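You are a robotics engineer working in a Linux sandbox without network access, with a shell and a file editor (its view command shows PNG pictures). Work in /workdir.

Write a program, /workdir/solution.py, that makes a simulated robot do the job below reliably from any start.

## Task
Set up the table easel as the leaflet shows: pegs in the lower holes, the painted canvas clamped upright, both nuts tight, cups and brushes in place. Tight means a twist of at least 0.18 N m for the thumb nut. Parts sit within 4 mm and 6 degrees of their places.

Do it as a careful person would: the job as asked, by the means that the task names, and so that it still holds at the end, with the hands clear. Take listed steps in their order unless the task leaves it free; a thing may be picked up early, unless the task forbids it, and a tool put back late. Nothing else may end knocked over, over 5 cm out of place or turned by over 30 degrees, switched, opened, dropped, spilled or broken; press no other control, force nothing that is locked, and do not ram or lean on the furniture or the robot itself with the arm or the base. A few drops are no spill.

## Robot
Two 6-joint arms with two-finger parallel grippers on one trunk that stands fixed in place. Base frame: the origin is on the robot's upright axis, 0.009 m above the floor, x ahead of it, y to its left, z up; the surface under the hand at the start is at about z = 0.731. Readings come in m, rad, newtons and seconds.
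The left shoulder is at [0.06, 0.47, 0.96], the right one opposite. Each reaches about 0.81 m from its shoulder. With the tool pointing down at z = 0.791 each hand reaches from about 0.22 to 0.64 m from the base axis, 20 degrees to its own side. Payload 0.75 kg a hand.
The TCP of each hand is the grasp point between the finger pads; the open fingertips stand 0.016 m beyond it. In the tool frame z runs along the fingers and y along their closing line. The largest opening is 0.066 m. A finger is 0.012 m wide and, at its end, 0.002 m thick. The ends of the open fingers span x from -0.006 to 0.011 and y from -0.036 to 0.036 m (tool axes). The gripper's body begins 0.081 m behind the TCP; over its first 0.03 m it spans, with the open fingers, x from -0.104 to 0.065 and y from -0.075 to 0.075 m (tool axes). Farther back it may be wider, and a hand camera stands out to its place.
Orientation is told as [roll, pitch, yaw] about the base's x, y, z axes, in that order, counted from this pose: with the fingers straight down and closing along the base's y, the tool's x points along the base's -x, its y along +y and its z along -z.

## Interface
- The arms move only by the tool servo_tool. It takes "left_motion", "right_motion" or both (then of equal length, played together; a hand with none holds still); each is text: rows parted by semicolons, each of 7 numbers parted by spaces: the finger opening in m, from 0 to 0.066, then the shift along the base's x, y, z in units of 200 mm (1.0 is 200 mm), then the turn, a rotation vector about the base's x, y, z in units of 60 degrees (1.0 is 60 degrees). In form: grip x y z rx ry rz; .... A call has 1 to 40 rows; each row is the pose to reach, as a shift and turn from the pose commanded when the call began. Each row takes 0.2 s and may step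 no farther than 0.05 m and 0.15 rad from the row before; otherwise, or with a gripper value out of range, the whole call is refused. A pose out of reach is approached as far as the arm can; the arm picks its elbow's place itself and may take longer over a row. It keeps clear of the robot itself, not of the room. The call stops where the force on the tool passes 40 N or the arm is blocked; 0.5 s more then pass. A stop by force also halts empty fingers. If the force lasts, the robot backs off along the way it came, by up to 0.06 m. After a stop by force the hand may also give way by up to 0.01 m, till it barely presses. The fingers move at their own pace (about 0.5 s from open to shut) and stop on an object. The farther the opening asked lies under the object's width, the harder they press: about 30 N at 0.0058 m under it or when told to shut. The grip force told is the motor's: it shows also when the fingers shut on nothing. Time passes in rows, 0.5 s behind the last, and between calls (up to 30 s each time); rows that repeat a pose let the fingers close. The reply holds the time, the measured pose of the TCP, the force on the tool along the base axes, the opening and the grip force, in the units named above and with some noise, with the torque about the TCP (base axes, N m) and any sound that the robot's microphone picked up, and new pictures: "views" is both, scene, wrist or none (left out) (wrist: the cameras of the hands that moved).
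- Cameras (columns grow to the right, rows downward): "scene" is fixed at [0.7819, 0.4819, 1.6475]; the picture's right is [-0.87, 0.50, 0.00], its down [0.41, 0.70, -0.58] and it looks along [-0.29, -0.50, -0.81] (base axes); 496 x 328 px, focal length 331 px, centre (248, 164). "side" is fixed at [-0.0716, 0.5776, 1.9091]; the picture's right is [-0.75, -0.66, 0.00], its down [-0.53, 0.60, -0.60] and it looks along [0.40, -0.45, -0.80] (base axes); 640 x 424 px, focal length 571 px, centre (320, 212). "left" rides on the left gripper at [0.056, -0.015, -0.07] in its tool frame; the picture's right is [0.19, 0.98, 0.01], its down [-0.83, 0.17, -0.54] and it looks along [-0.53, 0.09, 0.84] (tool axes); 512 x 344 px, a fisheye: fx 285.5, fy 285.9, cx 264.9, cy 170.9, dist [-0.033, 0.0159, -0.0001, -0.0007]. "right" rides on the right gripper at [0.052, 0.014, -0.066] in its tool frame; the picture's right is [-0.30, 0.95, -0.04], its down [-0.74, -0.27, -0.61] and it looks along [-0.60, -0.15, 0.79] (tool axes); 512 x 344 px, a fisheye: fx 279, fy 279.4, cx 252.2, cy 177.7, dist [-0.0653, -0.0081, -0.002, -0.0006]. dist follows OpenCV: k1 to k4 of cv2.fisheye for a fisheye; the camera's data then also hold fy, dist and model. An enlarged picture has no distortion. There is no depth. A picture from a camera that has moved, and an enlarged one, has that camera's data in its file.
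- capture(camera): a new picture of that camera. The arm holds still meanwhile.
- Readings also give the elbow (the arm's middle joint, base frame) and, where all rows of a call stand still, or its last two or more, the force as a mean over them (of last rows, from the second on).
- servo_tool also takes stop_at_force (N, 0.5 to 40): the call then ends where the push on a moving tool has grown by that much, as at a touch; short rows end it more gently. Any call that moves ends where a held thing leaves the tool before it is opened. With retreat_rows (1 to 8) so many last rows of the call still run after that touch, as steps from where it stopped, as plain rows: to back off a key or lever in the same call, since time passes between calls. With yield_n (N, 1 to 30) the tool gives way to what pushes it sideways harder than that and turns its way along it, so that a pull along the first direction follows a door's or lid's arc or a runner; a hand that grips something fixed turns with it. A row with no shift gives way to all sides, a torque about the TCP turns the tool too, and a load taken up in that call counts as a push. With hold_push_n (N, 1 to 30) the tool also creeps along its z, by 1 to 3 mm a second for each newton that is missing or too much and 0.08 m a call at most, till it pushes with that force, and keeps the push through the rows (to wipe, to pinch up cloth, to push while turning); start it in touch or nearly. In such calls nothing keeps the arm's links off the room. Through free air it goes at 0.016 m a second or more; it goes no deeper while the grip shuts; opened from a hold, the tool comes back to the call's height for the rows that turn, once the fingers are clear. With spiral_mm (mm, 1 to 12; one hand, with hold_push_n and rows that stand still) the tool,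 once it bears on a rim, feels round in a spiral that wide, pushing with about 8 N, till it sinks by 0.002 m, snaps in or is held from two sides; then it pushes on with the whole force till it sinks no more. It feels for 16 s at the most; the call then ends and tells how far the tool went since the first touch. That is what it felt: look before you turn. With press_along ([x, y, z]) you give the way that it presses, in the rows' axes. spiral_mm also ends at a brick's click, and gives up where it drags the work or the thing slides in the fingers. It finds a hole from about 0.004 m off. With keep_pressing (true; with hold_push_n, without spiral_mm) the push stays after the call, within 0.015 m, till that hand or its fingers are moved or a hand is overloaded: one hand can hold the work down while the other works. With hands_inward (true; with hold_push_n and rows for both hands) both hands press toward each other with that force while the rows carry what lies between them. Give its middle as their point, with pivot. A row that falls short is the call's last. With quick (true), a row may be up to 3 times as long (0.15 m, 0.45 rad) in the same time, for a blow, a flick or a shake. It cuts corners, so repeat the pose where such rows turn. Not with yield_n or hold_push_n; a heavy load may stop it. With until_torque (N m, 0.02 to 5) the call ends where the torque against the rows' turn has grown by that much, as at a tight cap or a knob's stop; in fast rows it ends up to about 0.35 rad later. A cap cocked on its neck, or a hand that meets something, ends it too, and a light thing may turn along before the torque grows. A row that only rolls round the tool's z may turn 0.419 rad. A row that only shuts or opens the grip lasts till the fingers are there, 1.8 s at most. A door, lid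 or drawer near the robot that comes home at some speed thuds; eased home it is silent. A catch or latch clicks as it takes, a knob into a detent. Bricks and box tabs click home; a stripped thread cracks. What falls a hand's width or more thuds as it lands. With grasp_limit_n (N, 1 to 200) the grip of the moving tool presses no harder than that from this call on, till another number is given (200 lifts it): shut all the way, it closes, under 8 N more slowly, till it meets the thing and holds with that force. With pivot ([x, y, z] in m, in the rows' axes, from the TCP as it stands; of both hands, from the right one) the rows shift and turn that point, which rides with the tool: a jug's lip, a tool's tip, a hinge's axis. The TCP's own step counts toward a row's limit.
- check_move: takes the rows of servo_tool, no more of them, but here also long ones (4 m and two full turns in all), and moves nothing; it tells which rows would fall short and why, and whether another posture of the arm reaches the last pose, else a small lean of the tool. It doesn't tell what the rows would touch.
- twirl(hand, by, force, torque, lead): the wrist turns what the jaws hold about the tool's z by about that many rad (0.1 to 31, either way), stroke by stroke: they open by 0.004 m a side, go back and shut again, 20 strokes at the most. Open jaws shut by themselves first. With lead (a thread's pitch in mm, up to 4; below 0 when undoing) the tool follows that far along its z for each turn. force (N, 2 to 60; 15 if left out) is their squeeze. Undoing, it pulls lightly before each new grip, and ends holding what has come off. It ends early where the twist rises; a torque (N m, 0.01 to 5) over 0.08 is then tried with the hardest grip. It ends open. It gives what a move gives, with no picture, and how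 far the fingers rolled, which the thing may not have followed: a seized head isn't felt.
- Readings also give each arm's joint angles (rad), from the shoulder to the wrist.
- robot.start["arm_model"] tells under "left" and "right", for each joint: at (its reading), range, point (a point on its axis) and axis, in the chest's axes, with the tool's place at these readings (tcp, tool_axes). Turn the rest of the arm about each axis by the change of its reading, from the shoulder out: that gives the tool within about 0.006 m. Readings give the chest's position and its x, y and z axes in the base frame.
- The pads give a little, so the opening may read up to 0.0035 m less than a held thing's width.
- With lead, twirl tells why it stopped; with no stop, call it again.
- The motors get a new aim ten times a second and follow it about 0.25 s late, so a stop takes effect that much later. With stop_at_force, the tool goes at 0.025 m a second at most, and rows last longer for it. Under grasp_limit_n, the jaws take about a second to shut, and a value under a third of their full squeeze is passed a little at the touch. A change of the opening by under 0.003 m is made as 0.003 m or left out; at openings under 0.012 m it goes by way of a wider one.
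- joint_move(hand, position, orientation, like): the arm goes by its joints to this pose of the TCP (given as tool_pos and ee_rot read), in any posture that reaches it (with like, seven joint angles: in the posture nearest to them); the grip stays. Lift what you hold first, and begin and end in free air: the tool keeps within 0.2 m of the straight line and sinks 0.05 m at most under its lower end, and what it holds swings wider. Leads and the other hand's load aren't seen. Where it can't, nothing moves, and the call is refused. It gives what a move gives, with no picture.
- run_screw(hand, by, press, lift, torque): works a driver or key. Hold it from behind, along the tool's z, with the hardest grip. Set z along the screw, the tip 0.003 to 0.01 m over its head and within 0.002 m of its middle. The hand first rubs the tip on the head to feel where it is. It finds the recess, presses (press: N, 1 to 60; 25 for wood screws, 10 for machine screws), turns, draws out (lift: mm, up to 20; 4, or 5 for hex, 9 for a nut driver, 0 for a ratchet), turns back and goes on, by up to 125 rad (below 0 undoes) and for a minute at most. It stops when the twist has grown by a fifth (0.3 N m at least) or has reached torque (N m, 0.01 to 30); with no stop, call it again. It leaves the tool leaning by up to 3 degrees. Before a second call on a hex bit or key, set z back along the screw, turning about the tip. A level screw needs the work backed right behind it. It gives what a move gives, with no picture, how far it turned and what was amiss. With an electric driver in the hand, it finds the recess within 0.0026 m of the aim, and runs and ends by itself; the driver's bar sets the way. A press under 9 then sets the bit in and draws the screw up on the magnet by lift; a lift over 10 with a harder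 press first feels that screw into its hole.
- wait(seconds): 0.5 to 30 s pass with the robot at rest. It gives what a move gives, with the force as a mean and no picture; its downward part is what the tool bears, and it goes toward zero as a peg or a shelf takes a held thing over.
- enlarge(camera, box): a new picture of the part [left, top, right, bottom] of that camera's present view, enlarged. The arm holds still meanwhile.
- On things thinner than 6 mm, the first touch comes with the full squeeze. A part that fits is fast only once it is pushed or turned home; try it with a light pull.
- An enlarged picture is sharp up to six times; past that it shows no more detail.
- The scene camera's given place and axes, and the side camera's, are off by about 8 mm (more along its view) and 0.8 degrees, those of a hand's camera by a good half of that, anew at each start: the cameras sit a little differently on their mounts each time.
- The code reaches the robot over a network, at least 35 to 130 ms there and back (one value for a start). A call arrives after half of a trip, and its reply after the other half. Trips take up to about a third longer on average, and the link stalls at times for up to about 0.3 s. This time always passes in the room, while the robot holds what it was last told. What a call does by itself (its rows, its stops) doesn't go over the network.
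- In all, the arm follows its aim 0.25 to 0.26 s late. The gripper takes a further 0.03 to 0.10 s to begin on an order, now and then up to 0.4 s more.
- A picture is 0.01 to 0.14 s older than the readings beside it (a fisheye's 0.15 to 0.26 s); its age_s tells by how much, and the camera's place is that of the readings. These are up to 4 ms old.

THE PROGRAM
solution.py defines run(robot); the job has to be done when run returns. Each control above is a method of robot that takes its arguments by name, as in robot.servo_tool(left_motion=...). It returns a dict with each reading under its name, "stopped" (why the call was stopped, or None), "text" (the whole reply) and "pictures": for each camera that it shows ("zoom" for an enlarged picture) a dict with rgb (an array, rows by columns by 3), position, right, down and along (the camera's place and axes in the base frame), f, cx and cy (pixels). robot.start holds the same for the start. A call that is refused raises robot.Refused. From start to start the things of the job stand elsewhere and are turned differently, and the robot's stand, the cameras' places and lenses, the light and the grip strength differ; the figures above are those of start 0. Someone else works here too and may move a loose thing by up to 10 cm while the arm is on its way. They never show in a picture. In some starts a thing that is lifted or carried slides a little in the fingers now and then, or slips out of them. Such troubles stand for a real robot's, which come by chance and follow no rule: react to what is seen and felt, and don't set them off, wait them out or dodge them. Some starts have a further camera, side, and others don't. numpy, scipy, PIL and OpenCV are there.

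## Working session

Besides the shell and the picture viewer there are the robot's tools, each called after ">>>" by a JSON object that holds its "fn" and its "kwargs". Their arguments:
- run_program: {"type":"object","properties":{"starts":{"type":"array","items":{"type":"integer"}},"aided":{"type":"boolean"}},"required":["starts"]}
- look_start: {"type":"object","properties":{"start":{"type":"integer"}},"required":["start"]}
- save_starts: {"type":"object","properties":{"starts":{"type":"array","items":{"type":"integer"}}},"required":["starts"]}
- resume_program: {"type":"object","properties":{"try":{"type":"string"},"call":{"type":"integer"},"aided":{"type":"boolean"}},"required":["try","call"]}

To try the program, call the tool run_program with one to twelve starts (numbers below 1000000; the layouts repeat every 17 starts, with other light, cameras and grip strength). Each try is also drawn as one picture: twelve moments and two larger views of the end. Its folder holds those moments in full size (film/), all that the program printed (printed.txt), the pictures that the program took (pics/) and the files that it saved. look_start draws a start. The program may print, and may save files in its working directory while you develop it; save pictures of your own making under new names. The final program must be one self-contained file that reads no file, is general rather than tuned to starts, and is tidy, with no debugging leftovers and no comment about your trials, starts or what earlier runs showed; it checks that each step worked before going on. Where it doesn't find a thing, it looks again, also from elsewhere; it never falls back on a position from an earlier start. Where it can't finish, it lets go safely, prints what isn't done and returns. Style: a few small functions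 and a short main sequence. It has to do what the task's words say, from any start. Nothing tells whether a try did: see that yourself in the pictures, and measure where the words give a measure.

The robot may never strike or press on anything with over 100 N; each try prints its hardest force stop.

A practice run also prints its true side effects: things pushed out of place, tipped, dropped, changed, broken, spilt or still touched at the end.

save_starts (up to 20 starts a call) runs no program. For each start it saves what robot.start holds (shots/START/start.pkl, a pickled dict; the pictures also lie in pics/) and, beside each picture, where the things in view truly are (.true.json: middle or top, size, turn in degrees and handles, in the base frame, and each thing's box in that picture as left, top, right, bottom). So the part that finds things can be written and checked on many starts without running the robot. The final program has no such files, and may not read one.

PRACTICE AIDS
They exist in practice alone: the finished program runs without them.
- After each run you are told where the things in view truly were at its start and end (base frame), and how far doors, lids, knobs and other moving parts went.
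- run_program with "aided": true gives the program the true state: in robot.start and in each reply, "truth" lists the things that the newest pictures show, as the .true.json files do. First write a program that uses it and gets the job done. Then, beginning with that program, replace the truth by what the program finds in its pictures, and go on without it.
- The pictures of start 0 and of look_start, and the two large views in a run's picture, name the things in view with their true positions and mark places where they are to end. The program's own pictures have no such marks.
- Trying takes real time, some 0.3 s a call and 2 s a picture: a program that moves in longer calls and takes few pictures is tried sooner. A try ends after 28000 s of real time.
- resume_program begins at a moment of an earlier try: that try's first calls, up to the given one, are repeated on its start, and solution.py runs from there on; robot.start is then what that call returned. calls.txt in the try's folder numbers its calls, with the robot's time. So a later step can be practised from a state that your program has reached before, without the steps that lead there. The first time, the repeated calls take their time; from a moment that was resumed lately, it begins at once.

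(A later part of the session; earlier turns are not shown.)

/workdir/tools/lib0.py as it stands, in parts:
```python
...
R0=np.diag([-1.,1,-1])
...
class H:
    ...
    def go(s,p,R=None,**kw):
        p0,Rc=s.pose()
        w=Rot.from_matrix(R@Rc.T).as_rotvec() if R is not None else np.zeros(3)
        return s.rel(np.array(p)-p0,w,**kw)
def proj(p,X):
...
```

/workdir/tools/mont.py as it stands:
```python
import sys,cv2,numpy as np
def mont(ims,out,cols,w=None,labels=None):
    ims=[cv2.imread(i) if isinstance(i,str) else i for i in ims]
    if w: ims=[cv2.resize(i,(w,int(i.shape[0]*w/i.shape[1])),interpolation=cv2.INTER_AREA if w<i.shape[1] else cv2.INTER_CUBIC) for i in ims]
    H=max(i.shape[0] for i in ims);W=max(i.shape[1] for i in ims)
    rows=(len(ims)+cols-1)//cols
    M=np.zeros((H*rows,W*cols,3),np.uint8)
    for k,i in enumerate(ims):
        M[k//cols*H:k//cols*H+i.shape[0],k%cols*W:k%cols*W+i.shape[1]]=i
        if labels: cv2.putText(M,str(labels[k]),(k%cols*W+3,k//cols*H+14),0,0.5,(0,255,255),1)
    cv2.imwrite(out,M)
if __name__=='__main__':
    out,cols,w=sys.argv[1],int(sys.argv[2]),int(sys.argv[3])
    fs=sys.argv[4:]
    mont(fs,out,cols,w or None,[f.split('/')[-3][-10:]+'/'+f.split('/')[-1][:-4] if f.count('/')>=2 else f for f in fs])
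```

```bash
cd /workdir; python3 - <<'EOF'
import pickle,numpy as np
from scipy.spatial.transform import Rotation as Rot
np.set_printoptions(precision=4,suppress=True,linewidth=150)
for s in (0,1,5,14):
  d=pickle.load(open(f'shots/{s}/start.pkl','rb'))
  print(s,d['chest position'])
  for h in ('left','right'):
    m=d['arm_model'][h]
    at=np.array(m['at']);P=np.array(m['point']);A=np.array(m['axis']);tcp=np.array(m['tcp']);R=np.array(m['tool_axes']).T
    # go to zero config
    for i in range(7):
        if i==2: continue
        Q=Rot.from_rotvec(A[i]/np.linalg.norm(A[i])*(-at[i])).as_matrix()
        P[i+1:]=(P[i+1:]-P[i])@Q.T+P[i];A[i+1:]=A[i+1:]@Q.T;tcp=Q@(tcp-P[i])+P[i];R=Q@R
    if s==0: print(h);print(np.c_[P,A]);print(tcp);print(R)
    else: print(P[1],P[3],P[5],tcp)
    p=d['pictures'][h]
    Rt=Rot.from_euler('xyz',d[h+'_ee_rot']).as_matrix()@np.diag([-1.,1,-1])
    print('cam',Rt.T@(p['position']-d[h+'_tool_pos']),Rt.T@p['along'],Rt.T@p['right'],p['f'],p['rgb'].shape,p.get('model'))
for s in range(17):
  d=pickle.load(open(f'shots/{s}/start.pkl','rb'))
  for h in ('left','right'):
    p=d['pictures'][h]
    Rt=Rot.from_euler('xyz',d[h+'_ee_rot']).as_matrix()@np.diag([-1.,1,-1])
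    print(s,h[0],(Rt.T@(p['position']-d[h+'_tool_pos'])).round(3),(Rt.T@p['along']).round(2),(Rt.T@p['right']).round(2),p['f'],p['rgb'].shape[:2],p.get('model'),d['arm_model'][h]['point'][1],d['chest position'][2])
EOF
```

```text
0 [0.0, 0.0, 0.96]
left
[[ 0.06    0.47   -0.0481  0.      0.     -1.    ]
 [ 0.06    0.47    0.     -0.      1.      0.    ]
 [ 0.06    0.47    0.      0.      0.      0.    ]
 [ 0.1196  0.47    0.3    -0.      1.     -0.    ]
 [ 0.1196  0.47    0.5     0.     -0.     -1.    ]
 [ 0.1196  0.47    0.6    -0.0001  1.      0.    ]
 [ 0.1195  0.47    0.7048 -0.      0.     -1.    ]]
[0.1195 0.47   0.7997]
[[ 1.      0.0007 -0.0008]
 [-0.0007  1.     -0.    ]
 [ 0.0008 -0.      1.    ]]
cam [ 0.0553 -0.0152 -0.0709] [-0.5279  0.0918  0.8444] [0.191  0.9815 0.0127] 285.5 (344, 512, 3) fisheye
right
[[ 0.06   -0.47   -0.048   0.      0.      1.    ]
 [ 0.06   -0.47   -0.      0.0001  1.      0.    ]
 [ 0.06   -0.47   -0.      0.      0.      0.    ]
 [ 0.1195 -0.47    0.3     0.0001  1.     -0.    ]
 [ 0.1196 -0.47    0.5    -0.0001 -0.      1.    ]
 [ 0.1195 -0.4701  0.6     0.0001  1.      0.0001]
 [ 0.1195 -0.4701  0.7048 -0.0001  0.      1.    ]]
[ 0.1195 -0.4701  0.7998]
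[[ 1.     -0.0007 -0.0009]
 [ 0.0007  1.     -0.    ]
 [ 0.0009  0.      1.    ]]
cam [ 0.0518  0.0147 -0.0671] [-0.5963 -0.1555  0.7877] [-0.3045  0.9515 -0.0427] 279.0 (344, 512, 3) fisheye
1 [0.0001, 0.0, 0.96]
[0.06 0.47 0.  ] [0.1196 0.47   0.3   ] [0.1196 0.47   0.6   ] [0.1195 0.47   0.7997]
cam [ 0.051 -0.009 -0.067] [-0.5887  0.1364  0.7968] [ 0.2016  0.9793 -0.0186] 287.7 (344, 512, 3) fisheye
[ 0.06 -0.47  0.  ] [ 0.1196 -0.47    0.3   ] [ 0.1196 -0.47    0.6001] [ 0.1196 -0.47    0.7998]
cam [ 0.0492  0.0102 -0.0661] [-0.6149 -0.2305  0.7542] [-0.2507  0.9639  0.0901] 267.1 (344, 512, 3) fisheye
5 [-0.0001, -0.0, 0.9601]
[ 0.06  0.47 -0.  ] [0.1196 0.47   0.2999] [0.1196 0.47   0.6   ] [0.1195 0.47   0.7997]
cam [ 0.0482 -0.0112 -0.0684] [-0.5429  0.2057  0.8142] [ 0.208   0.9723 -0.1069] 281.1 (344, 512, 3) fisheye
[ 0.06 -0.47  0.  ] [ 0.1195 -0.47    0.3   ] [ 0.1194 -0.47    0.6   ] [ 0.1193 -0.47    0.7997]
cam [ 0.0473  0.0163 -0.0664] [-0.5163 -0.0934  0.8513] [-0.1738  0.9848  0.0028] 277.5 (344, 512, 3) fisheye
14 [-0.0001, -0.0, 0.9599]
[0.06 0.47 0.  ] [0.1195 0.47   0.2999] [0.1195 0.47   0.6001] [0.1194 0.4699 0.7998]
cam [ 0.0523 -0.0149 -0.0716] [-0.5769  0.2246  0.7854] [ 0.2356  0.9663 -0.1033] 294.5 (344, 512, 3) fisheye
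[ 0.06 -0.47  0.  ] [ 0.1196 -0.47    0.3   ] [ 0.1196 -0.4701  0.5999] [ 0.1195 -0.47    0.7997]
cam [ 0.0426  0.0182 -0.0662] [-0.5965 -0.1244  0.793 ] [-0.2932  0.9534 -0.0709] 287.4 (344, 512, 3) fisheye
0 l [ 0.055 -0.015 -0.071] [-0.53  0.09  0.84] [0.19 0.98 0.01] 285.5 (344, 512) fisheye [0.06, 0.47, 0.0] 0.96
0 r [ 0.052  0.015 -0.067] [-0.6  -0.16  0.79] [-0.3   0.95 -0.04] 279.0 (344, 512) fisheye [0.06, -0.47, 0.0] 0.96
1 l [ 0.051 -0.009 -0.067] [-0.59  0.14  0.8 ] [ 0.2   0.98 -0.02] 287.7 (344, 512) fisheye [0.06, 0.47, 0.0] 0.96
1 r [ 0.049  0.01  -0.066] [-0.61 -0.23  0.75] [-0.25  0.96  0.09] 267.1 (344, 512) fisheye [0.06, -0.47, 0.0] 0.96
2 l [ 0.045 -0.01  -0.067] [-0.55  0.18  0.82] [0.31 0.95 0.  ] 281.7 (344, 512) fisheye [0.06, 0.47, 0.0] 0.96
2 r [ 0.053  0.011 -0.071] [-0.54 -0.13  0.83] [-0.29  0.96 -0.04] 289.9 (344, 512) fisheye [0.06, -0.47, 0.0] 0.96
3 l [ 0.051 -0.007 -0.066] [-0.57  0.22  0.79] [ 0.22  0.97 -0.11] 296.3 (344, 512) fisheye [0.06, 0.47, 0.0] 0.9599
3 r [ 0.047  0.02  -0.07 ] [-0.55 -0.1   0.83] [-0.27  0.96 -0.07] 268.4 (344, 512) fisheye [0.06, -0.47, 0.0] 0.9599
4 l [ 0.05  -0.012 -0.067] [-0.61  0.16  0.78] [0.27 0.96 0.01] 290.4 (344, 512) fisheye [0.06, 0.47, 0.0] 0.9599
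4 r [ 0.049  0.009 -0.069] [-0.57 -0.15  0.81] [-0.22  0.98  0.03] 270.5 (344, 512) fisheye [0.06, -0.47, 0.0] 0.9599
5 l [ 0.048 -0.011 -0.068] [-0.54  0.21  0.81] [ 0.21  0.97 -0.11] 281.1 (344, 512) fisheye [0.06, 0.47, 0.0] 0.9601
5 r [ 0.047  0.016 -0.066] [-0.52 -0.09  0.85] [-0.17  0.98  0.  ] 277.5 (344, 512) fisheye [0.06, -0.47, 0.0] 0.9601
6 l [ 0.054 -0.013 -0.069] [-0.56  0.13  0.82] [0.27 0.96 0.03] 295.4 (344, 512) fisheye [0.06, 0.47, 0.0] 0.96
6 r [ 0.048  0.017 -0.066] [-0.59 -0.17  0.79] [-0.33  0.94 -0.05] 296.3 (344, 512) fisheye [0.06, -0.47, 0.0] 0.96
7 l [ 0.049 -0.008 -0.068] [-0.53  0.12  0.84] [0.28 0.96 0.04] 298.9 (344, 512) fisheye [0.06, 0.47, 0.0] 0.96
7 r [ 0.053  0.019 -0.07 ] [-0.62 -0.2   0.76] [-0.21  0.97  0.08] 280.5 (344, 512) fisheye [0.06, -0.47, 0.0] 0.96
8 l [ 0.051 -0.012 -0.07 ] [-0.55  0.15  0.83] [ 0.19  0.98 -0.05] 272.8 (344, 512) fisheye [0.06, 0.47, 0.0] 0.96
8 r [ 0.05   0.011 -0.07 ] [-0.52 -0.14  0.84] [-0.21  0.98  0.03] 271.4 (344, 512) fisheye [0.06, -0.47, 0.0] 0.96
9 l [ 0.052 -0.01  -0.072] [-0.63  0.12  0.77] [0.21 0.98 0.02] 293.0 (344, 512) fisheye [0.06, 0.47, 0.0] 0.96
9 r [ 0.052  0.015 -0.066] [-0.52 -0.1   0.85] [-0.2   0.98 -0.01] 282.5 (344, 512) fisheye [0.06, -0.47, 0.0] 0.96
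10 l [ 0.049 -0.013 -0.07 ] [-0.59  0.22  0.78] [ 0.22  0.97 -0.1 ] 290.8 (344, 512) fisheye [0.06, 0.47, 0.0] 0.9599
10 r [ 0.055  0.013 -0.068] [-0.54 -0.08  0.84] [-0.13  0.99  0.01] 280.9 (344, 512) fisheye [0.06, -0.47, 0.0] 0.9599
11 l [ 0.046 -0.011 -0.067] [-0.65  0.13  0.75] [0.23 0.97 0.04] 291.6 (344, 512) fisheye [0.06, 0.47, 0.0] 0.96
11 r [ 0.052  0.016 -0.068] [-0.52 -0.19  0.83] [-0.37  0.93 -0.02] 288.5 (344, 512) fisheye [0.06, -0.47, 0.0] 0.96
12 l [ 0.051 -0.018 -0.067] [-0.53  0.21  0.82] [ 0.36  0.93 -0.01] 254.3 (344, 512) fisheye [0.06, 0.47, 0.0] 0.96
12 r [ 0.047  0.016 -0.071] [-0.65 -0.11  0.75] [-0.22  0.97 -0.04] 266.5 (344, 512) fisheye [0.06, -0.47, 0.0] 0.96
13 l [ 0.05  -0.013 -0.066] [-0.55  0.18  0.82] [ 0.29  0.96 -0.01] 287.9 (344, 512) fisheye [0.06, 0.47, 0.0] 0.9599
13 r [ 0.044  0.018 -0.067] [-0.62 -0.15  0.77] [-0.25  0.97 -0.01] 283.3 (344, 512) fisheye [0.06, -0.47, 0.0] 0.9599
14 l [ 0.052 -0.015 -0.072] [-0.58  0.22  0.79] [ 0.24  0.97 -0.1 ] 294.5 (344, 512) fisheye [0.06, 0.47, 0.0] 0.9599
14 r [ 0.043  0.018 -0.066] [-0.6  -0.12  0.79] [-0.29  0.95 -0.07] 287.4 (344, 512) fisheye [0.06, -0.47, 0.0] 0.9599
15 l [ 0.05  -0.008 -0.07 ] [-0.62  0.14  0.77] [ 0.16  0.99 -0.05] 281.6 (344, 512) fisheye [0.06, 0.47, 0.0] 0.9601
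15 r [ 0.052  0.012 -0.069] [-0.63 -0.23  0.75] [-0.24  0.97  0.1 ] 270.5 (344, 512) fisheye [0.06, -0.47, 0.0] 0.9601
16 l [ 0.05  -0.012 -0.067] [-0.51  0.15  0.85] [0.33 0.94 0.04] 265.6 (344, 512) fisheye [0.06, 0.47, 0.0] 0.9599
16 r [ 0.051  0.011 -0.07 ] [-0.52 -0.2   0.83] [-0.21  0.97  0.1 ] 269.8 (344, 512) fisheye [0.06, -0.47, 0.0] 0.9599
```

```bash
cd /workdir; cat >> tools/lib0.py <<'EOF'
def Rz(a): return Rot.from_euler('z',a).as_matrix()
def Ry(a): return Rot.from_euler('y',a).as_matrix()
def Rx(a): return Rot.from_euler('x',a).as_matrix()
def zoomat(robot,cam,pic,X,half):
    u=proj(pic,X); h,w=pic['rgb'].shape[:2]
    u=np.clip(u,half,[w-half,h-half])
    return robot.enlarge(camera=cam,box=[float(u[0]-half),float(u[1]-half),float(u[0]+half),float(u[1]+half)])['pictures']['zoom']
EOF
cat tools/lib0.py > solution.py; cat >> solution.py <<'EOF'
def run(robot):
    L=H(robot,'left')
    R=Rz(-0.6)@Ry(-1.15)@R0
    L.go([0.40,0.10,1.13],R)
    r=L.go([0.62,0.09,1.09],R,views='wrist')
    print(r['text'])
    for y in (0,55,110):
        for x in (140,195,250,305):
            r=robot.enlarge(camera='left',box=[x,y,x+72,y+72])
EOF
```

```text
(no output)
```

>>> {"fn": "run_program", "kwargs": {"starts": [14]}}

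```text
start 14: the program ran to its end; ended at 6 s after 14 calls; force stops 0; side effects: none; picture: runs/005_start14/film.png
truly, at the start (base frame, m): easel base middle [0.423, -0.11, 0.786], turned 97.0 degrees; easel upright middle [0.552, 0.02, 0.873], turned 90.0 degrees; rest peg middle [0.271, -0.335, 0.772], turned -55.0 degrees; easel upright middle [0.552, -0.12, 0.873], turned 90.0 degrees; rest peg middle [0.283, -0.422, 0.772], turned 64.0 degrees; cross rail middle [0.327, 0.224, 0.762], turned 86.0 degrees; picture ledge middle [0.402, 0.194, 0.766], turned 91.0 degrees; top clamp middle [0.475, 0.216, 0.765], turned 98.0 degrees; head rail middle [0.581, 0.284, 0.761], turned -148.0 degrees; painted canvas middle [0.562, -0.355, 0.805], turned 90.0 degrees; dipper cup middle [0.296, -0.238, 0.774], turned 70.0 degrees; dipper cup middle [0.35, -0.536, 0.768], turned 12.0 degrees; blue stencil brush middle [0.442, -0.434, 0.816], turned -14.0 degrees; green stencil brush middle [0.484, -0.35, 0.811], turned 41.0 degrees; yellow stencil brush middle [0.462, -0.29, 0.806], turned 90.0 degrees; thumb nut middle [0.284, -0.154, 0.763], turned 24.0 degrees
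truly, at the end (base frame, m): easel base middle [0.423, -0.11, 0.786], turned 97.0 degrees; easel upright middle [0.552, 0.02, 0.873], turned 90.0 degrees; rest peg middle [0.271, -0.335, 0.772], turned -55.0 degrees; easel upright middle [0.552, -0.12, 0.873], turned 90.0 degrees; rest peg middle [0.283, -0.422, 0.772], turned 64.0 degrees; cross rail middle [0.327, 0.224, 0.762], turned 86.0 degrees; picture ledge middle [0.402, 0.194, 0.766], turned 91.0 degrees; top clamp middle [0.475, 0.216, 0.765], turned 98.0 degrees; head rail middle [0.581, 0.284, 0.761], turned -148.0 degrees; painted canvas middle [0.562, -0.355, 0.805], turned 90.0 degrees; dipper cup middle [0.296, -0.238, 0.774], turned 70.0 degrees; dipper cup middle [0.35, -0.536, 0.768], turned 12.0 degrees; blue stencil brush middle [0.442, -0.434, 0.816], turned -14.0 degrees; green stencil brush middle [0.484, -0.35, 0.811], turned 41.0 degrees; yellow stencil brush middle [0.462, -0.29, 0.806], turned 90.0 degrees; thumb nut middle [0.284, -0.154, 0.763], turned 24.0 degrees
time_s: 5.0
left_tool_pos: [0.6167, 0.0946, 1.0912]
left_ee_rot: [-0.009, -1.157, -0.6]
left_wrist_force: [-3.8, 0.7, -1.1]
left_ft_torque: [-0.02, -0.05, -0.01]
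left_width: 0.066
left_grasp_force: 0.1
left_joint angles: [0.588, 0.473, 0.0, 1.192, 0.059, 0.321, -0.063]
left_elbow: [0.2181, 0.3652, 1.2001]
right_tool_pos: [0.3211, -0.268, 1.1267]
right_ee_rot: [-0.007, 0.01, 0.002]
right_wrist_force: [0.6, 0.2, 1.3]
right_ft_torque: [-0.05, 0.07, -0.03]
right_width: 0.066
right_grasp_force: 0.1
right_joint angles: [0.658, -0.066, 0.0, 1.426, 0.002, 1.796, 0.654]
right_elbow: [0.091, -0.4459, 1.263]
left joints allow a turn about the tool's z of: [2.967, -3.142]
chest position: [-0.0001, -0.0, 0.9599]
chest axes: [[1.0, 0.0, 0.0], [0.0, 1.0, 0.0], [0.0, 0.0, 1.0]]
```

View /workdir/runs/005_start14/pics/002_left.png

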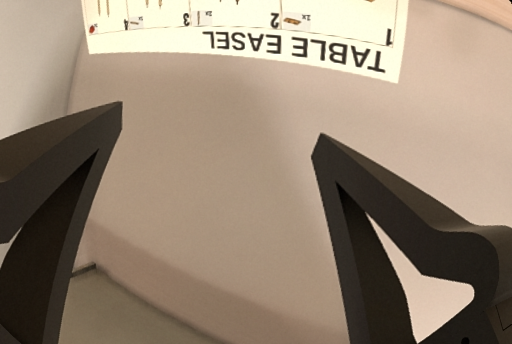

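```bash
cd /workdir; ls runs/005_start14/pics | head -20; python3 - <<'EOF'
import cv2,json,glob,numpy as np
# stitch zooms into one pinhole picture
fs=sorted(glob.glob('runs/005_start14/pics/*zoom.png'))
F=1900;W,Hh=2400,1700;cx,cy=1200,1500
M=np.zeros((Hh,W,3),np.uint8)
for f in fs:
    j=json.load(open(f[:-3]+'json'));im=cv2.imread(f)
    s=F/j['f'];A=np.array([[s,0,cx-s*j['cx']],[0,s,cy-s*j['cy']]])
    w=cv2.warpAffine(im,A,(W,Hh),flags=cv2.INTER_CUBIC);m=cv2.warpAffine(np.ones(im.shape[:2],np.uint8),A,(W,Hh),flags=cv2.INTER_NEAREST)
    m=cv2.erode(m,np.ones((5,5)))
    M[m>0]=w[m>0]
cv2.imwrite('tmp/leaf.png',M[::-1,::-1]);cv2.imwrite('tmp/m.png',cv2.resize(M[::-1,::-1],None,fx=.4,fy=.4,interpolation=cv2.INTER_AREA))
EOF
```

```text
000_left.json
000_left.png
000_right.json
000_right.png
000_scene.json
000_scene.png
000_side.json
000_side.png
002_left.json
002_left.png
003_zoom.json
003_zoom.png
005_zoom.json
005_zoom.png
006_zoom.json
006_zoom.png
007_zoom.json
007_zoom.png
008_zoom.json
008_zoom.png
```

View /workdir/tmp/m.png

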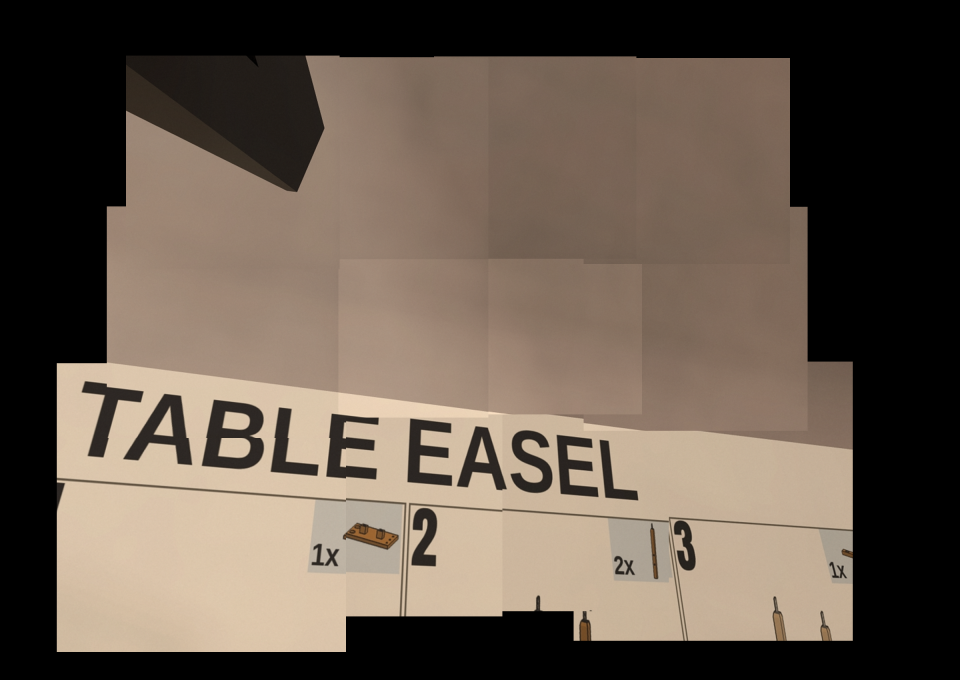

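```bash
cd /workdir; cat tools/lib0.py > solution.py; cat >> solution.py <<'EOF'
def run(robot):
    L=H(robot,'left')
    R=Rz(-0.45)@Ry(-0.8)@R0
    L.go([0.40,0.10,1.13],R)
    r=L.go([0.585,0.0,1.065],R)
    robot.wait(seconds=1.5)
    r=robot.capture(camera='left')
    for y in (0,55,110):
        for x in (85,140,195,250,305,360):
            r=robot.enlarge(camera='left',box=[x,y,x+72,y+72])
EOF
cat > tools/stitch.py <<'EOF'
import cv2,json,glob,numpy as np,sys
fs=sorted(glob.glob(sys.argv[1]+'/pics/*zoom.png'))
F=1900;W,Hh=3000,1700;cx,cy=1600,1500
M=np.zeros((Hh,W,3),np.uint8)
for f in fs:
    j=json.load(open(f[:-3]+'json'));im=cv2.imread(f)
    s=F/j['f'];A=np.array([[s,0,cx-s*j['cx']],[0,s,cy-s*j['cy']]])
    w=cv2.warpAffine(im,A,(W,Hh),flags=cv2.INTER_CUBIC);m=cv2.warpAffine(np.ones(im.shape[:2],np.uint8),A,(W,Hh),flags=cv2.INTER_NEAREST)
    m=cv2.erode(m,np.ones((5,5)))
    M[m>0]=w[m>0]
cv2.imwrite('tmp/leaf.png',M[::-1,::-1]);cv2.imwrite('tmp/m.png',cv2.resize(M[::-1,::-1],None,fx=.4,fy=.4,interpolation=cv2.INTER_AREA))
EOF
```

```text
(no output)
```

>>> {"fn": "run_program", "kwargs": {"starts": [14]}}

```text
start 14: the program ran to its end; ended at 8 s after 22 calls; force stops 0; side effects: none; picture: runs/006_start14/film.png
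truly, at the start (base frame, m): easel base middle [0.423, -0.11, 0.786], turned 97.0 degrees; easel upright middle [0.552, 0.02, 0.873], turned 90.0 degrees; rest peg middle [0.271, -0.335, 0.772], turned -55.0 degrees; easel upright middle [0.552, -0.12, 0.873], turned 90.0 degrees; rest peg middle [0.283, -0.422, 0.772], turned 64.0 degrees; cross rail middle [0.327, 0.224, 0.762], turned 86.0 degrees; picture ledge middle [0.402, 0.194, 0.766], turned 91.0 degrees; top clamp middle [0.475, 0.216, 0.765], turned 98.0 degrees; head rail middle [0.581, 0.284, 0.761], turned -148.0 degrees; painted canvas middle [0.562, -0.355, 0.805], turned 90.0 degrees; dipper cup middle [0.296, -0.238, 0.774], turned 70.0 degrees; dipper cup middle [0.35, -0.536, 0.768], turned 12.0 degrees; blue stencil brush middle [0.442, -0.434, 0.816], turned -14.0 degrees; green stencil brush middle [0.484, -0.35, 0.811], turned 41.0 degrees; yellow stencil brush middle [0.462, -0.29, 0.806], turned 90.0 degrees; thumb nut middle [0.284, -0.154, 0.763], turned 24.0 degrees
truly, at the end (base frame, m): easel base middle [0.423, -0.11, 0.786], turned 97.0 degrees; easel upright middle [0.552, 0.02, 0.873], turned 90.0 degrees; rest peg middle [0.271, -0.335, 0.772], turned -55.0 degrees; easel upright middle [0.552, -0.12, 0.873], turned 90.0 degrees; rest peg middle [0.283, -0.422, 0.772], turned 64.0 degrees; cross rail middle [0.327, 0.224, 0.762], turned 86.0 degrees; picture ledge middle [0.402, 0.194, 0.766], turned 91.0 degrees; top clamp middle [0.475, 0.216, 0.765], turned 98.0 degrees; head rail middle [0.581, 0.284, 0.761], turned -148.0 degrees; painted canvas middle [0.562, -0.355, 0.805], turned 90.0 degrees; dipper cup middle [0.296, -0.238, 0.774], turned 70.0 degrees; dipper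 cup middle [0.35, -0.536, 0.768], turned 12.0 degrees; blue stencil brush middle [0.442, -0.434, 0.816], turned -14.0 degrees; green stencil brush middle [0.484, -0.35, 0.811], turned 41.0 degrees; yellow stencil brush middle [0.462, -0.29, 0.806], turned 90.0 degrees; thumb nut middle [0.284, -0.154, 0.763], turned 24.0 degrees
```

```bash
cd /workdir; python3 tools/stitch.py runs/006_start14
```

```text
(no output)
```

View /workdir/tmp/m.png

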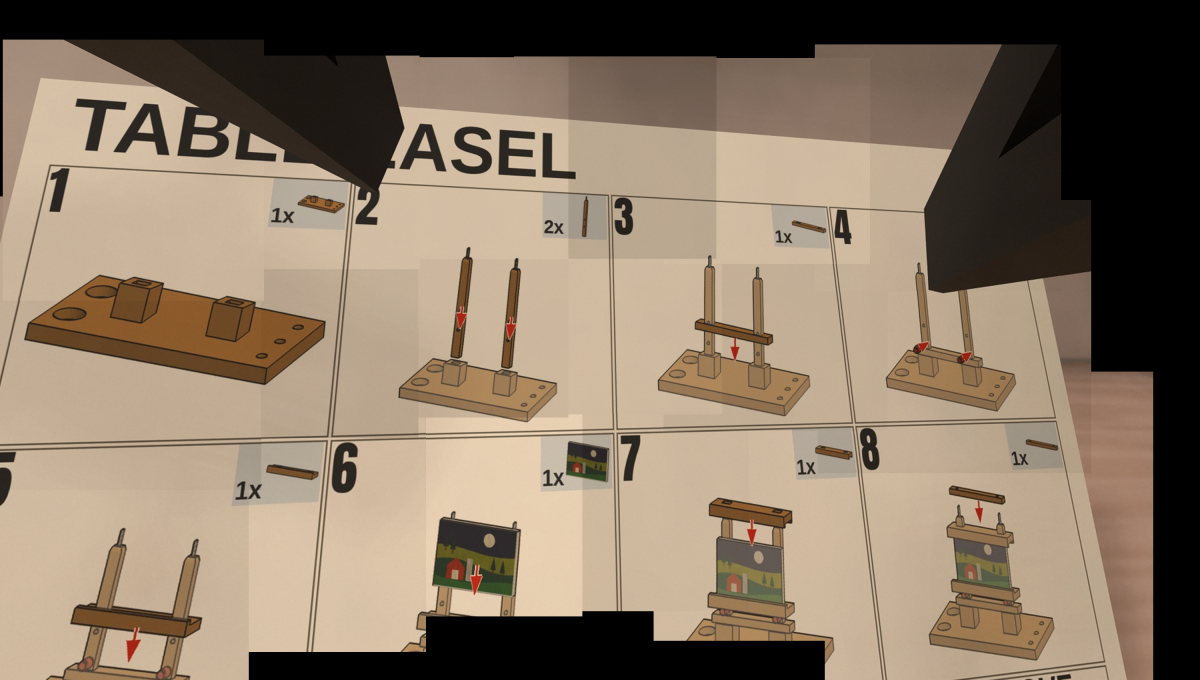

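```bash
cd /workdir; python3 - <<'EOF'
import cv2
M=cv2.imread('tmp/leaf.png')
cv2.imwrite('tmp/leafA.png',M)
from sys import path; path.append('tools')
from mont import mont
c=lambda x0,y0,x1,y1: cv2.convertScaleAbs(M[int(y0*2.5):int(y1*2.5),int(x0*2.5):int(x1*2.5)],alpha=1.3)
mont([c(865,240,1035,420),c(660,470,860,660),c(900,470,1080,670),c(40,500,240,680)],'tmp/m2.png',2,600)
EOF
sed -i 's/Ry(-0.8)/Ry(-0.45)/; s/\[0.585,0.0,1.065\]/[0.55,-0.035,1.03]/' solution.py; sed -i 's/L=H(robot,.left.)/L=H(robot,"left")/' solution.py; grep -n "Ry(-0\|L.go" solution.py
cat tools/lib0.py > solution.py; cat >> solution.py <<'EOF'
def run(robot):
    L=H(robot,'right')
    R=Rz(0.5)@Ry(-0.5)@R0
    L.go([0.40,-0.2,1.13],R)
    r=L.go([0.585,-0.09,1.04],R)
    robot.wait(seconds=1.5)
    r=robot.capture(camera='right')
    for y in (0,55,110):
        for x in (85,140,195,250,305,360):
            r=robot.enlarge(camera='right',box=[x,y,x+72,y+72])
EOF
```

```text
37:    R=Rz(-0.45)@Ry(-0.45)@R0
38:    L.go([0.40,0.10,1.13],R)
39:    r=L.go([0.55,-0.035,1.03],R)
```

>>> {"fn": "run_program", "kwargs": {"starts": [14]}}

```text
start 14: the program ran to its end; ended at 7 s after 22 calls; force stops 0; side effects: none; picture: runs/007_start14/film.png
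truly, at the start (base frame, m): easel base middle [0.423, -0.11, 0.786], turned 97.0 degrees; easel upright middle [0.552, 0.02, 0.873], turned 90.0 degrees; rest peg middle [0.271, -0.335, 0.772], turned -55.0 degrees; easel upright middle [0.552, -0.12, 0.873], turned 90.0 degrees; rest peg middle [0.283, -0.422, 0.772], turned 64.0 degrees; cross rail middle [0.327, 0.224, 0.762], turned 86.0 degrees; picture ledge middle [0.402, 0.194, 0.766], turned 91.0 degrees; top clamp middle [0.475, 0.216, 0.765], turned 98.0 degrees; head rail middle [0.581, 0.284, 0.761], turned -148.0 degrees; painted canvas middle [0.562, -0.355, 0.805], turned 90.0 degrees; dipper cup middle [0.296, -0.238, 0.774], turned 70.0 degrees; dipper cup middle [0.35, -0.536, 0.768], turned 12.0 degrees; blue stencil brush middle [0.442, -0.434, 0.816], turned -14.0 degrees; green stencil brush middle [0.484, -0.35, 0.811], turned 41.0 degrees; yellow stencil brush middle [0.462, -0.29, 0.806], turned 90.0 degrees; thumb nut middle [0.284, -0.154, 0.763], turned 24.0 degrees
truly, at the end (base frame, m): easel base middle [0.423, -0.11, 0.786], turned 97.0 degrees; easel upright middle [0.552, 0.02, 0.873], turned 90.0 degrees; rest peg middle [0.271, -0.335, 0.772], turned -55.0 degrees; easel upright middle [0.552, -0.12, 0.873], turned 90.0 degrees; rest peg middle [0.283, -0.422, 0.772], turned 64.0 degrees; cross rail middle [0.327, 0.224, 0.762], turned 86.0 degrees; picture ledge middle [0.402, 0.194, 0.766], turned 91.0 degrees; top clamp middle [0.475, 0.216, 0.765], turned 98.0 degrees; head rail middle [0.581, 0.284, 0.761], turned -148.0 degrees; painted canvas middle [0.562, -0.355, 0.805], turned 90.0 degrees; dipper cup middle [0.296, -0.238, 0.774], turned 70.0 degrees; dipper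 cup middle [0.35, -0.536, 0.768], turned 12.0 degrees; blue stencil brush middle [0.442, -0.434, 0.816], turned -14.0 degrees; green stencil brush middle [0.484, -0.35, 0.811], turned 41.0 degrees; yellow stencil brush middle [0.462, -0.29, 0.806], turned 90.0 degrees; thumb nut middle [0.284, -0.154, 0.763], turned 24.0 degrees
```

```bash
cd /workdir; python3 tools/stitch.py runs/007_start14
```

```text
(no output)
```

View /workdir/tmp/m.png

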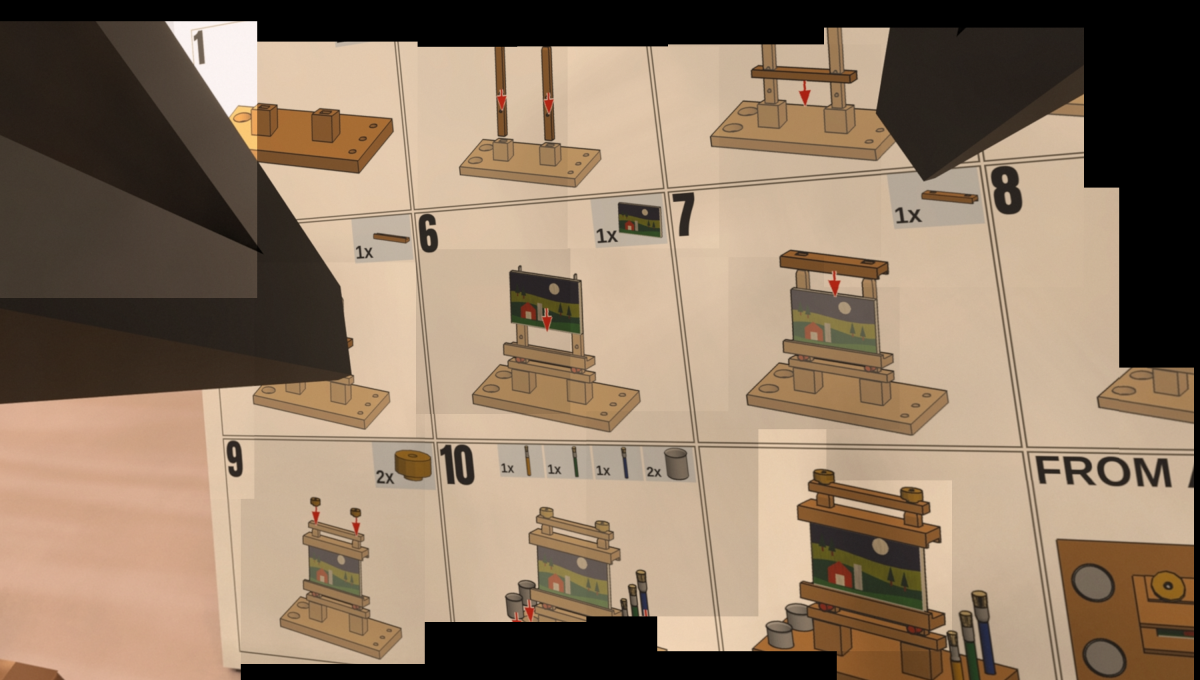

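View /workdir/tmp/m2.png

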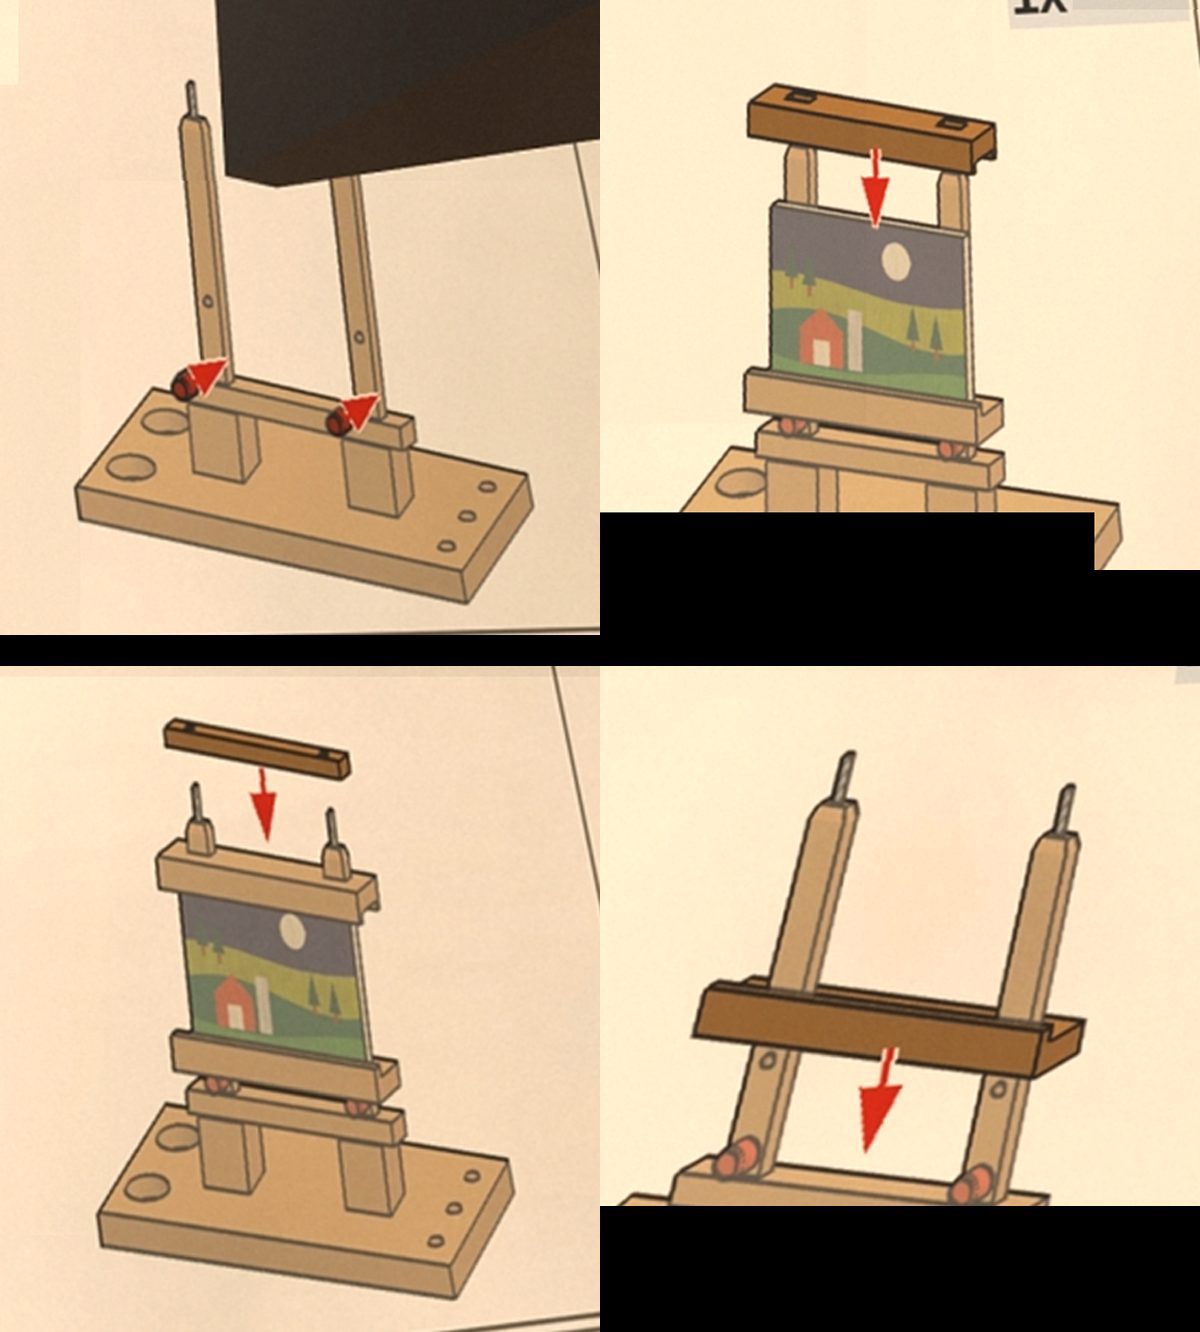

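```bash
cd /workdir; python3 - <<'EOF'
import cv2
M=cv2.imread('tmp/leaf.png')
cv2.imwrite('tmp/leafB.png',M)
from sys import path; path.append('tools')
from mont import mont
c=lambda x0,y0,x1,y1: cv2.convertScaleAbs(M[int(y0*2.5):int(y1*2.5),int(x0*2.5):int(x1*2.5)],alpha=1.2)
mont([c(750,460,1020,680),c(370,440,520,560)],'tmp/m2.png',2,700)
EOF
cat >> tools/lib0.py <<'EOF'
def truth(r,name):
    return [t for t in r['truth'] if t['name']==name]
EOF
cat tools/lib0.py > solution.py; cat >> solution.py <<'EOF'
import pickle
def run(robot):
    print(robot.start['truth'])
    L=H(robot,'left');out=[]
    def look(h,p,R,boxes=([84,0,428,344],)):
        h.go(p,R); h.last=r=robot.wait(seconds=1.0)
        pics=[robot.capture(camera=h.n)['pictures'][h.n]]
        for b in boxes: pics.append(robot.enlarge(camera=h.n,box=b)['pictures']['zoom'])
        out.append((h.n,{k:v for k,v in r.items() if k not in('pictures',)},pics))
        print(p,r[h.n+'_tool_pos'],r[h.n+'_ee_rot'])
    B=([160,0,360,200],)
    look(L,[0.36,0.28,0.88],R0,B)
    look(L,[0.46,0.25,0.88],R0,B)
    look(L,[0.56,0.26,0.88],R0,B)
    look(L,[0.64,0.24,0.88],Ry(-0.2)@R0,B)
    look(L,[0.50,0.25,0.86],Rz(-1.4)@Ry(-0.5)@R0,B)
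    look(L,[0.54,0.28,0.81],Rz(-1.4)@Ry(-0.5)@R0,B)
    look(L,[0.44,0.27,0.81],Rz(-1.4)@Ry(-0.5)@R0,B)
    look(L,[0.44,0.08,0.90],Rz(-0.8)@Ry(-0.1)@R0,B)
    look(L,[0.44,0.04,0.90],Rz(-0.3)@Ry(-0.2)@R0,B)
    look(L,[0.46,0.0,0.88],Rz(-1.4)@Ry(-0.3)@R0,B)
    L.go([0.3,0.25,1.0],R0)
    Rr=H(robot,'right')
    look(Rr,[0.46,-0.10,0.90],Rz(0.5)@Ry(-0.1)@R0,B)
    look(Rr,[0.44,-0.05,0.92],Rz(0.1)@Ry(-0.2)@R0,B)
    look(Rr,[0.33,-0.14,0.82],R0,B)
    look(Rr,[0.33,-0.32,0.82],Ry(-0.3)@R0,B)
    look(Rr,[0.42,-0.28,0.92],Ry(-0.3)@R0,B)
    look(Rr,[0.54,-0.29,0.92],Ry(-0.3)@R0,B)
    look(Rr,[0.52,-0.14,0.92],Rz(0.6)@Ry(-0.6)@R0,B)
    pickle.dump(out,open('looks.pkl','wb'))
EOF
```

```text
(no output)
```

>>> {"fn": "run_program", "kwargs": {"starts": [0], "aided": true}}

```text
start 0: the program ran to its end; ended at 62 s after 69 calls; force stops 0; side effects: none; picture: runs/008_start0/film.png
truly, at the start (base frame, m): easel base middle [0.469, -0.031, 0.768], turned -83.0 degrees; easel upright middle [0.635, 0.056, 0.854], turned 87.0 degrees; rest peg middle [0.364, -0.325, 0.754], turned -155.0 degrees; easel upright middle [0.603, -0.083, 0.854], turned 98.0 degrees; rest peg middle [0.355, 0.012, 0.754], turned 116.0 degrees; cross rail middle [0.375, 0.284, 0.744], turned 65.0 degrees; picture ledge middle [0.467, 0.24, 0.747], turned 76.0 degrees; top clamp middle [0.567, 0.263, 0.747], turned -106.0 degrees; head rail middle [0.663, 0.224, 0.743], turned -98.0 degrees; painted canvas middle [0.623, -0.319, 0.787], turned 87.0 degrees; dipper cup middle [0.415, -0.284, 0.756], turned 107.0 degrees; dipper cup middle [0.499, -0.517, 0.75], turned -92.0 degrees; blue stencil brush middle [0.53, -0.293, 0.797], turned -135.0 degrees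; green stencil brush middle [0.514, -0.401, 0.792], turned -108.0 degrees; yellow stencil brush middle [0.503, -0.238, 0.787], turned -61.0 degrees; thumb nut middle [0.336, -0.142, 0.744], turned -28.0 degrees
truly, at the end (base frame, m): easel base middle [0.469, -0.031, 0.768], turned -83.0 degrees; easel upright middle [0.635, 0.056, 0.854], turned 87.0 degrees; rest peg middle [0.364, -0.325, 0.754], turned -155.0 degrees; easel upright middle [0.603, -0.083, 0.854], turned 98.0 degrees; rest peg middle [0.355, 0.012, 0.754], turned 116.0 degrees; cross rail middle [0.375, 0.284, 0.744], turned 65.0 degrees; picture ledge middle [0.467, 0.24, 0.747], turned 76.0 degrees; top clamp middle [0.567, 0.263, 0.747], turned -106.0 degrees; head rail middle [0.663, 0.224, 0.743], turned -98.0 degrees; painted canvas middle [0.623, -0.319, 0.787], turned 87.0 degrees; dipper cup middle [0.415, -0.284, 0.756], turned 107.0 degrees; dipper cup middle [0.499, -0.517, 0.75], turned -92.0 degrees; blue stencil brush middle [0.53, -0.293, 0.797], turned -135.0 degrees; green stencil brush middle [0.514, -0.401, 0.792], turned -108.0 degrees; yellow stencil brush middle [0.503, -0.238, 0.787], turned -61.0 degrees; thumb nut middle [0.336, -0.142, 0.744], turned -28.0 degrees
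 'foot_top_z': [0.737, 0.758]}, {'name': 'top clamp', 'centre': [0.567, 0.263, 0.747], 'size': [0.176, 0.045, 0.02], 'yaw': -106.0, 'tilt': 0, 'foot_top_z': [0.737, 0.757]}, {'name': 'head rail', 'centre': [0.663, 0.224, 0.743], 'size': [0.156, 0.022, 0.012], 'yaw': -98.0, 'tilt': 0, 'foot_top_z': [0.737, 0.749]}, {'name': 'painted canvas', 'centre': [0.623, -0.319, 0.787], 'size': [0.15, 0.012, 0.1], 'yaw': 87.0, 'tilt': 0, 'foot_top_z': [0.737, 0.837]}, {'name': 'dipper cup', 'centre': [0.415, -0.284, 0.756], 'size': [0.036, 0.034, 0.038], 'yaw': 107.0, 'tilt': 0, 'foot_top_z': [0.737, 0.775]}, {'name': 'dipper cup', 'centre': [0.499, -0.517, 0.75], 'size': [0.036, 0.034, 0.038], 'yaw': -92.0, 'tilt': 0, 'foot_top_z': [0.731, 0.769]}, {'name': 'blue stencil brush', 'centre': [0.53, -0.293, 0.797], 'size': [0.017, 0.017, 0.121], 'yaw': -135.0, 'tilt': 0, 'foot_top_z': [0.737, 0.858]}, {'name': 'green stencil brush', 'centre': [0.514, -0.401, 0.792], 'size': [0.014, 0.014, 0.111], 'yaw': -108.0, 'tilt': 0, 'foot_top_z': [0.737, 0.848]}, {'name': 'yellow stencil brush', 'centre': [0.503, -0.238, 0.787], 'size': [0.012, 0.012, 0.101], 'yaw': -61.0, 'tilt': 0, 'foot_top_z': [0.737, 0.838]}, {'name': 'thumb nut', 'centre': [0.336, -0.142, 0.744], 'size': [0.027, 0.027, 0.015], 'yaw': -28.0, 'tilt': 0, 'foot_top_z': [0.737, 0.752]}]
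[0.36, 0.28, 0.88] [0.3579, 0.2808, 0.888] [-0.014, -0.003, -0.002]
[0.46, 0.25, 0.88] [0.4588, 0.2515, 0.8747] [0.0, 0.009, 0.0]
[0.56, 0.26, 0.88] [0.5592, 0.2593, 0.8768] [0.003, 0.007, 0.007]
[0.64, 0.24, 0.88] [0.6417, 0.2404, 0.8797] [0.0, -0.204, -0.005]
[0.5, 0.25, 0.86] [0.4985, 0.2491, 0.8524] [-0.038, -0.499, -1.389]
[0.54, 0.28, 0.81] [0.5374, 0.2819, 0.8186] [0.011, -0.504, -1.405]
[0.44, 0.27, 0.81] [0.4433, 0.2703, 0.8041] [-0.014, -0.501, -1.388]
[0.44, 0.08, 0.9] [0.4392, 0.077, 0.9051] [0.026, -0.098, -0.82]
[0.44, 0.04, 0.9] [0.4427, 0.0424, 0.8997] [0.011, -0.199, -0.3]
[0.46, 0.0, 0.88] [0.4596, -0.0006, 0.8791] [-0.018, -0.293, -1.393]
[0.46, -0.1, 0.9] [0.4545, -0.1036, 0.8989] [0.007, -0.085, 0.501]
[0.44, -0.05, 0.92] [0.4415, -0.0497, 0.9192] [-0.009, -0.208, 0.106]
[0.33, -0.14, 0.82] [0.3317, -0.1407, 0.816] [-0.014, 0.004, -0.004]
[0.33, -0.32, 0.82] [0.3298, -0.3166, 0.8262] [0.016, -0.302, 0.002]
[0.42, -0.28, 0.92] [0.4184, -0.2818, 0.9182] [0.004, -0.307, -0.002]
[0.54, -0.29, 0.92] [0.5422, -0.2899, 0.9199] [0.002, -0.293, -0.005]
[0.52, -0.14, 0.92] [0.5213, -0.1402, 0.9227] [0.001, -0.606, 0.602]
```

View /workdir/tmp/m2.png

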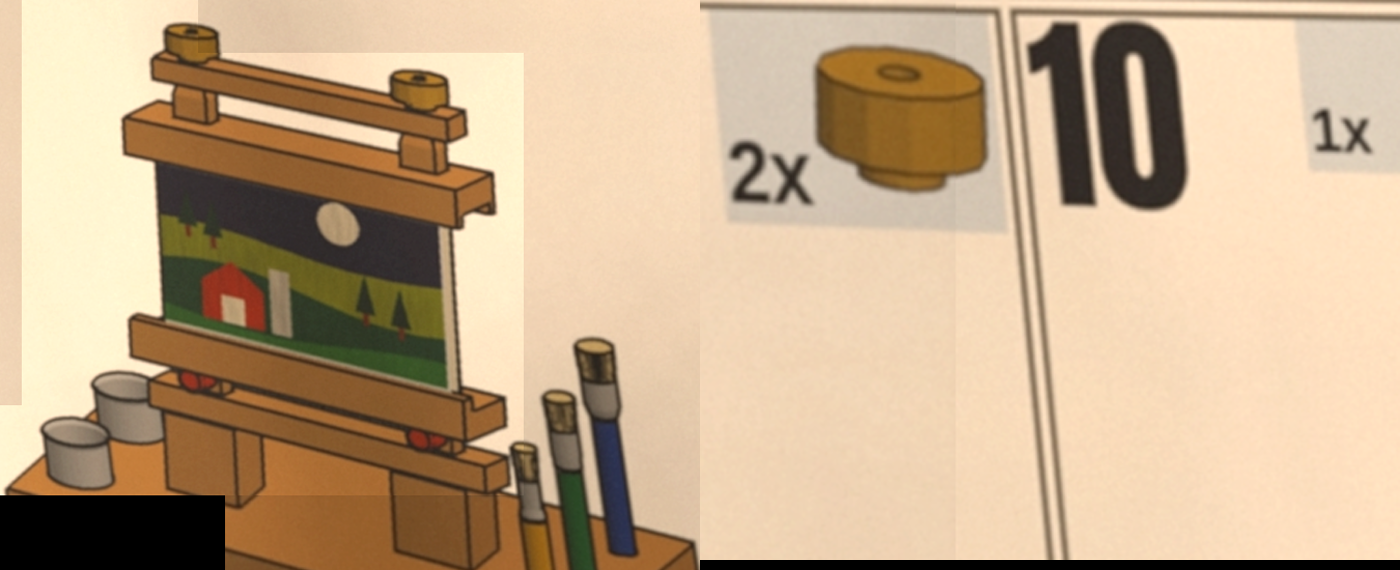

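```bash
cd /workdir; ls runs/008_start0; python3 - <<'EOF'
import pickle,sys;sys.path.append('tools')
from mont import mont
d=pickle.load(open('runs/008_start0/looks.pkl','rb'))
mont([o[2][0]['rgb'][...,::-1] for o in d[:9]],'tmp/m.png',3,None,range(9))
mont([o[2][0]['rgb'][...,::-1] for o in d[9:]],'tmp/m2.png',3,None,range(9,20))
EOF
```

```text
calls.txt
film
film.png
looks.pkl
pics
printed.txt
solution.py
```

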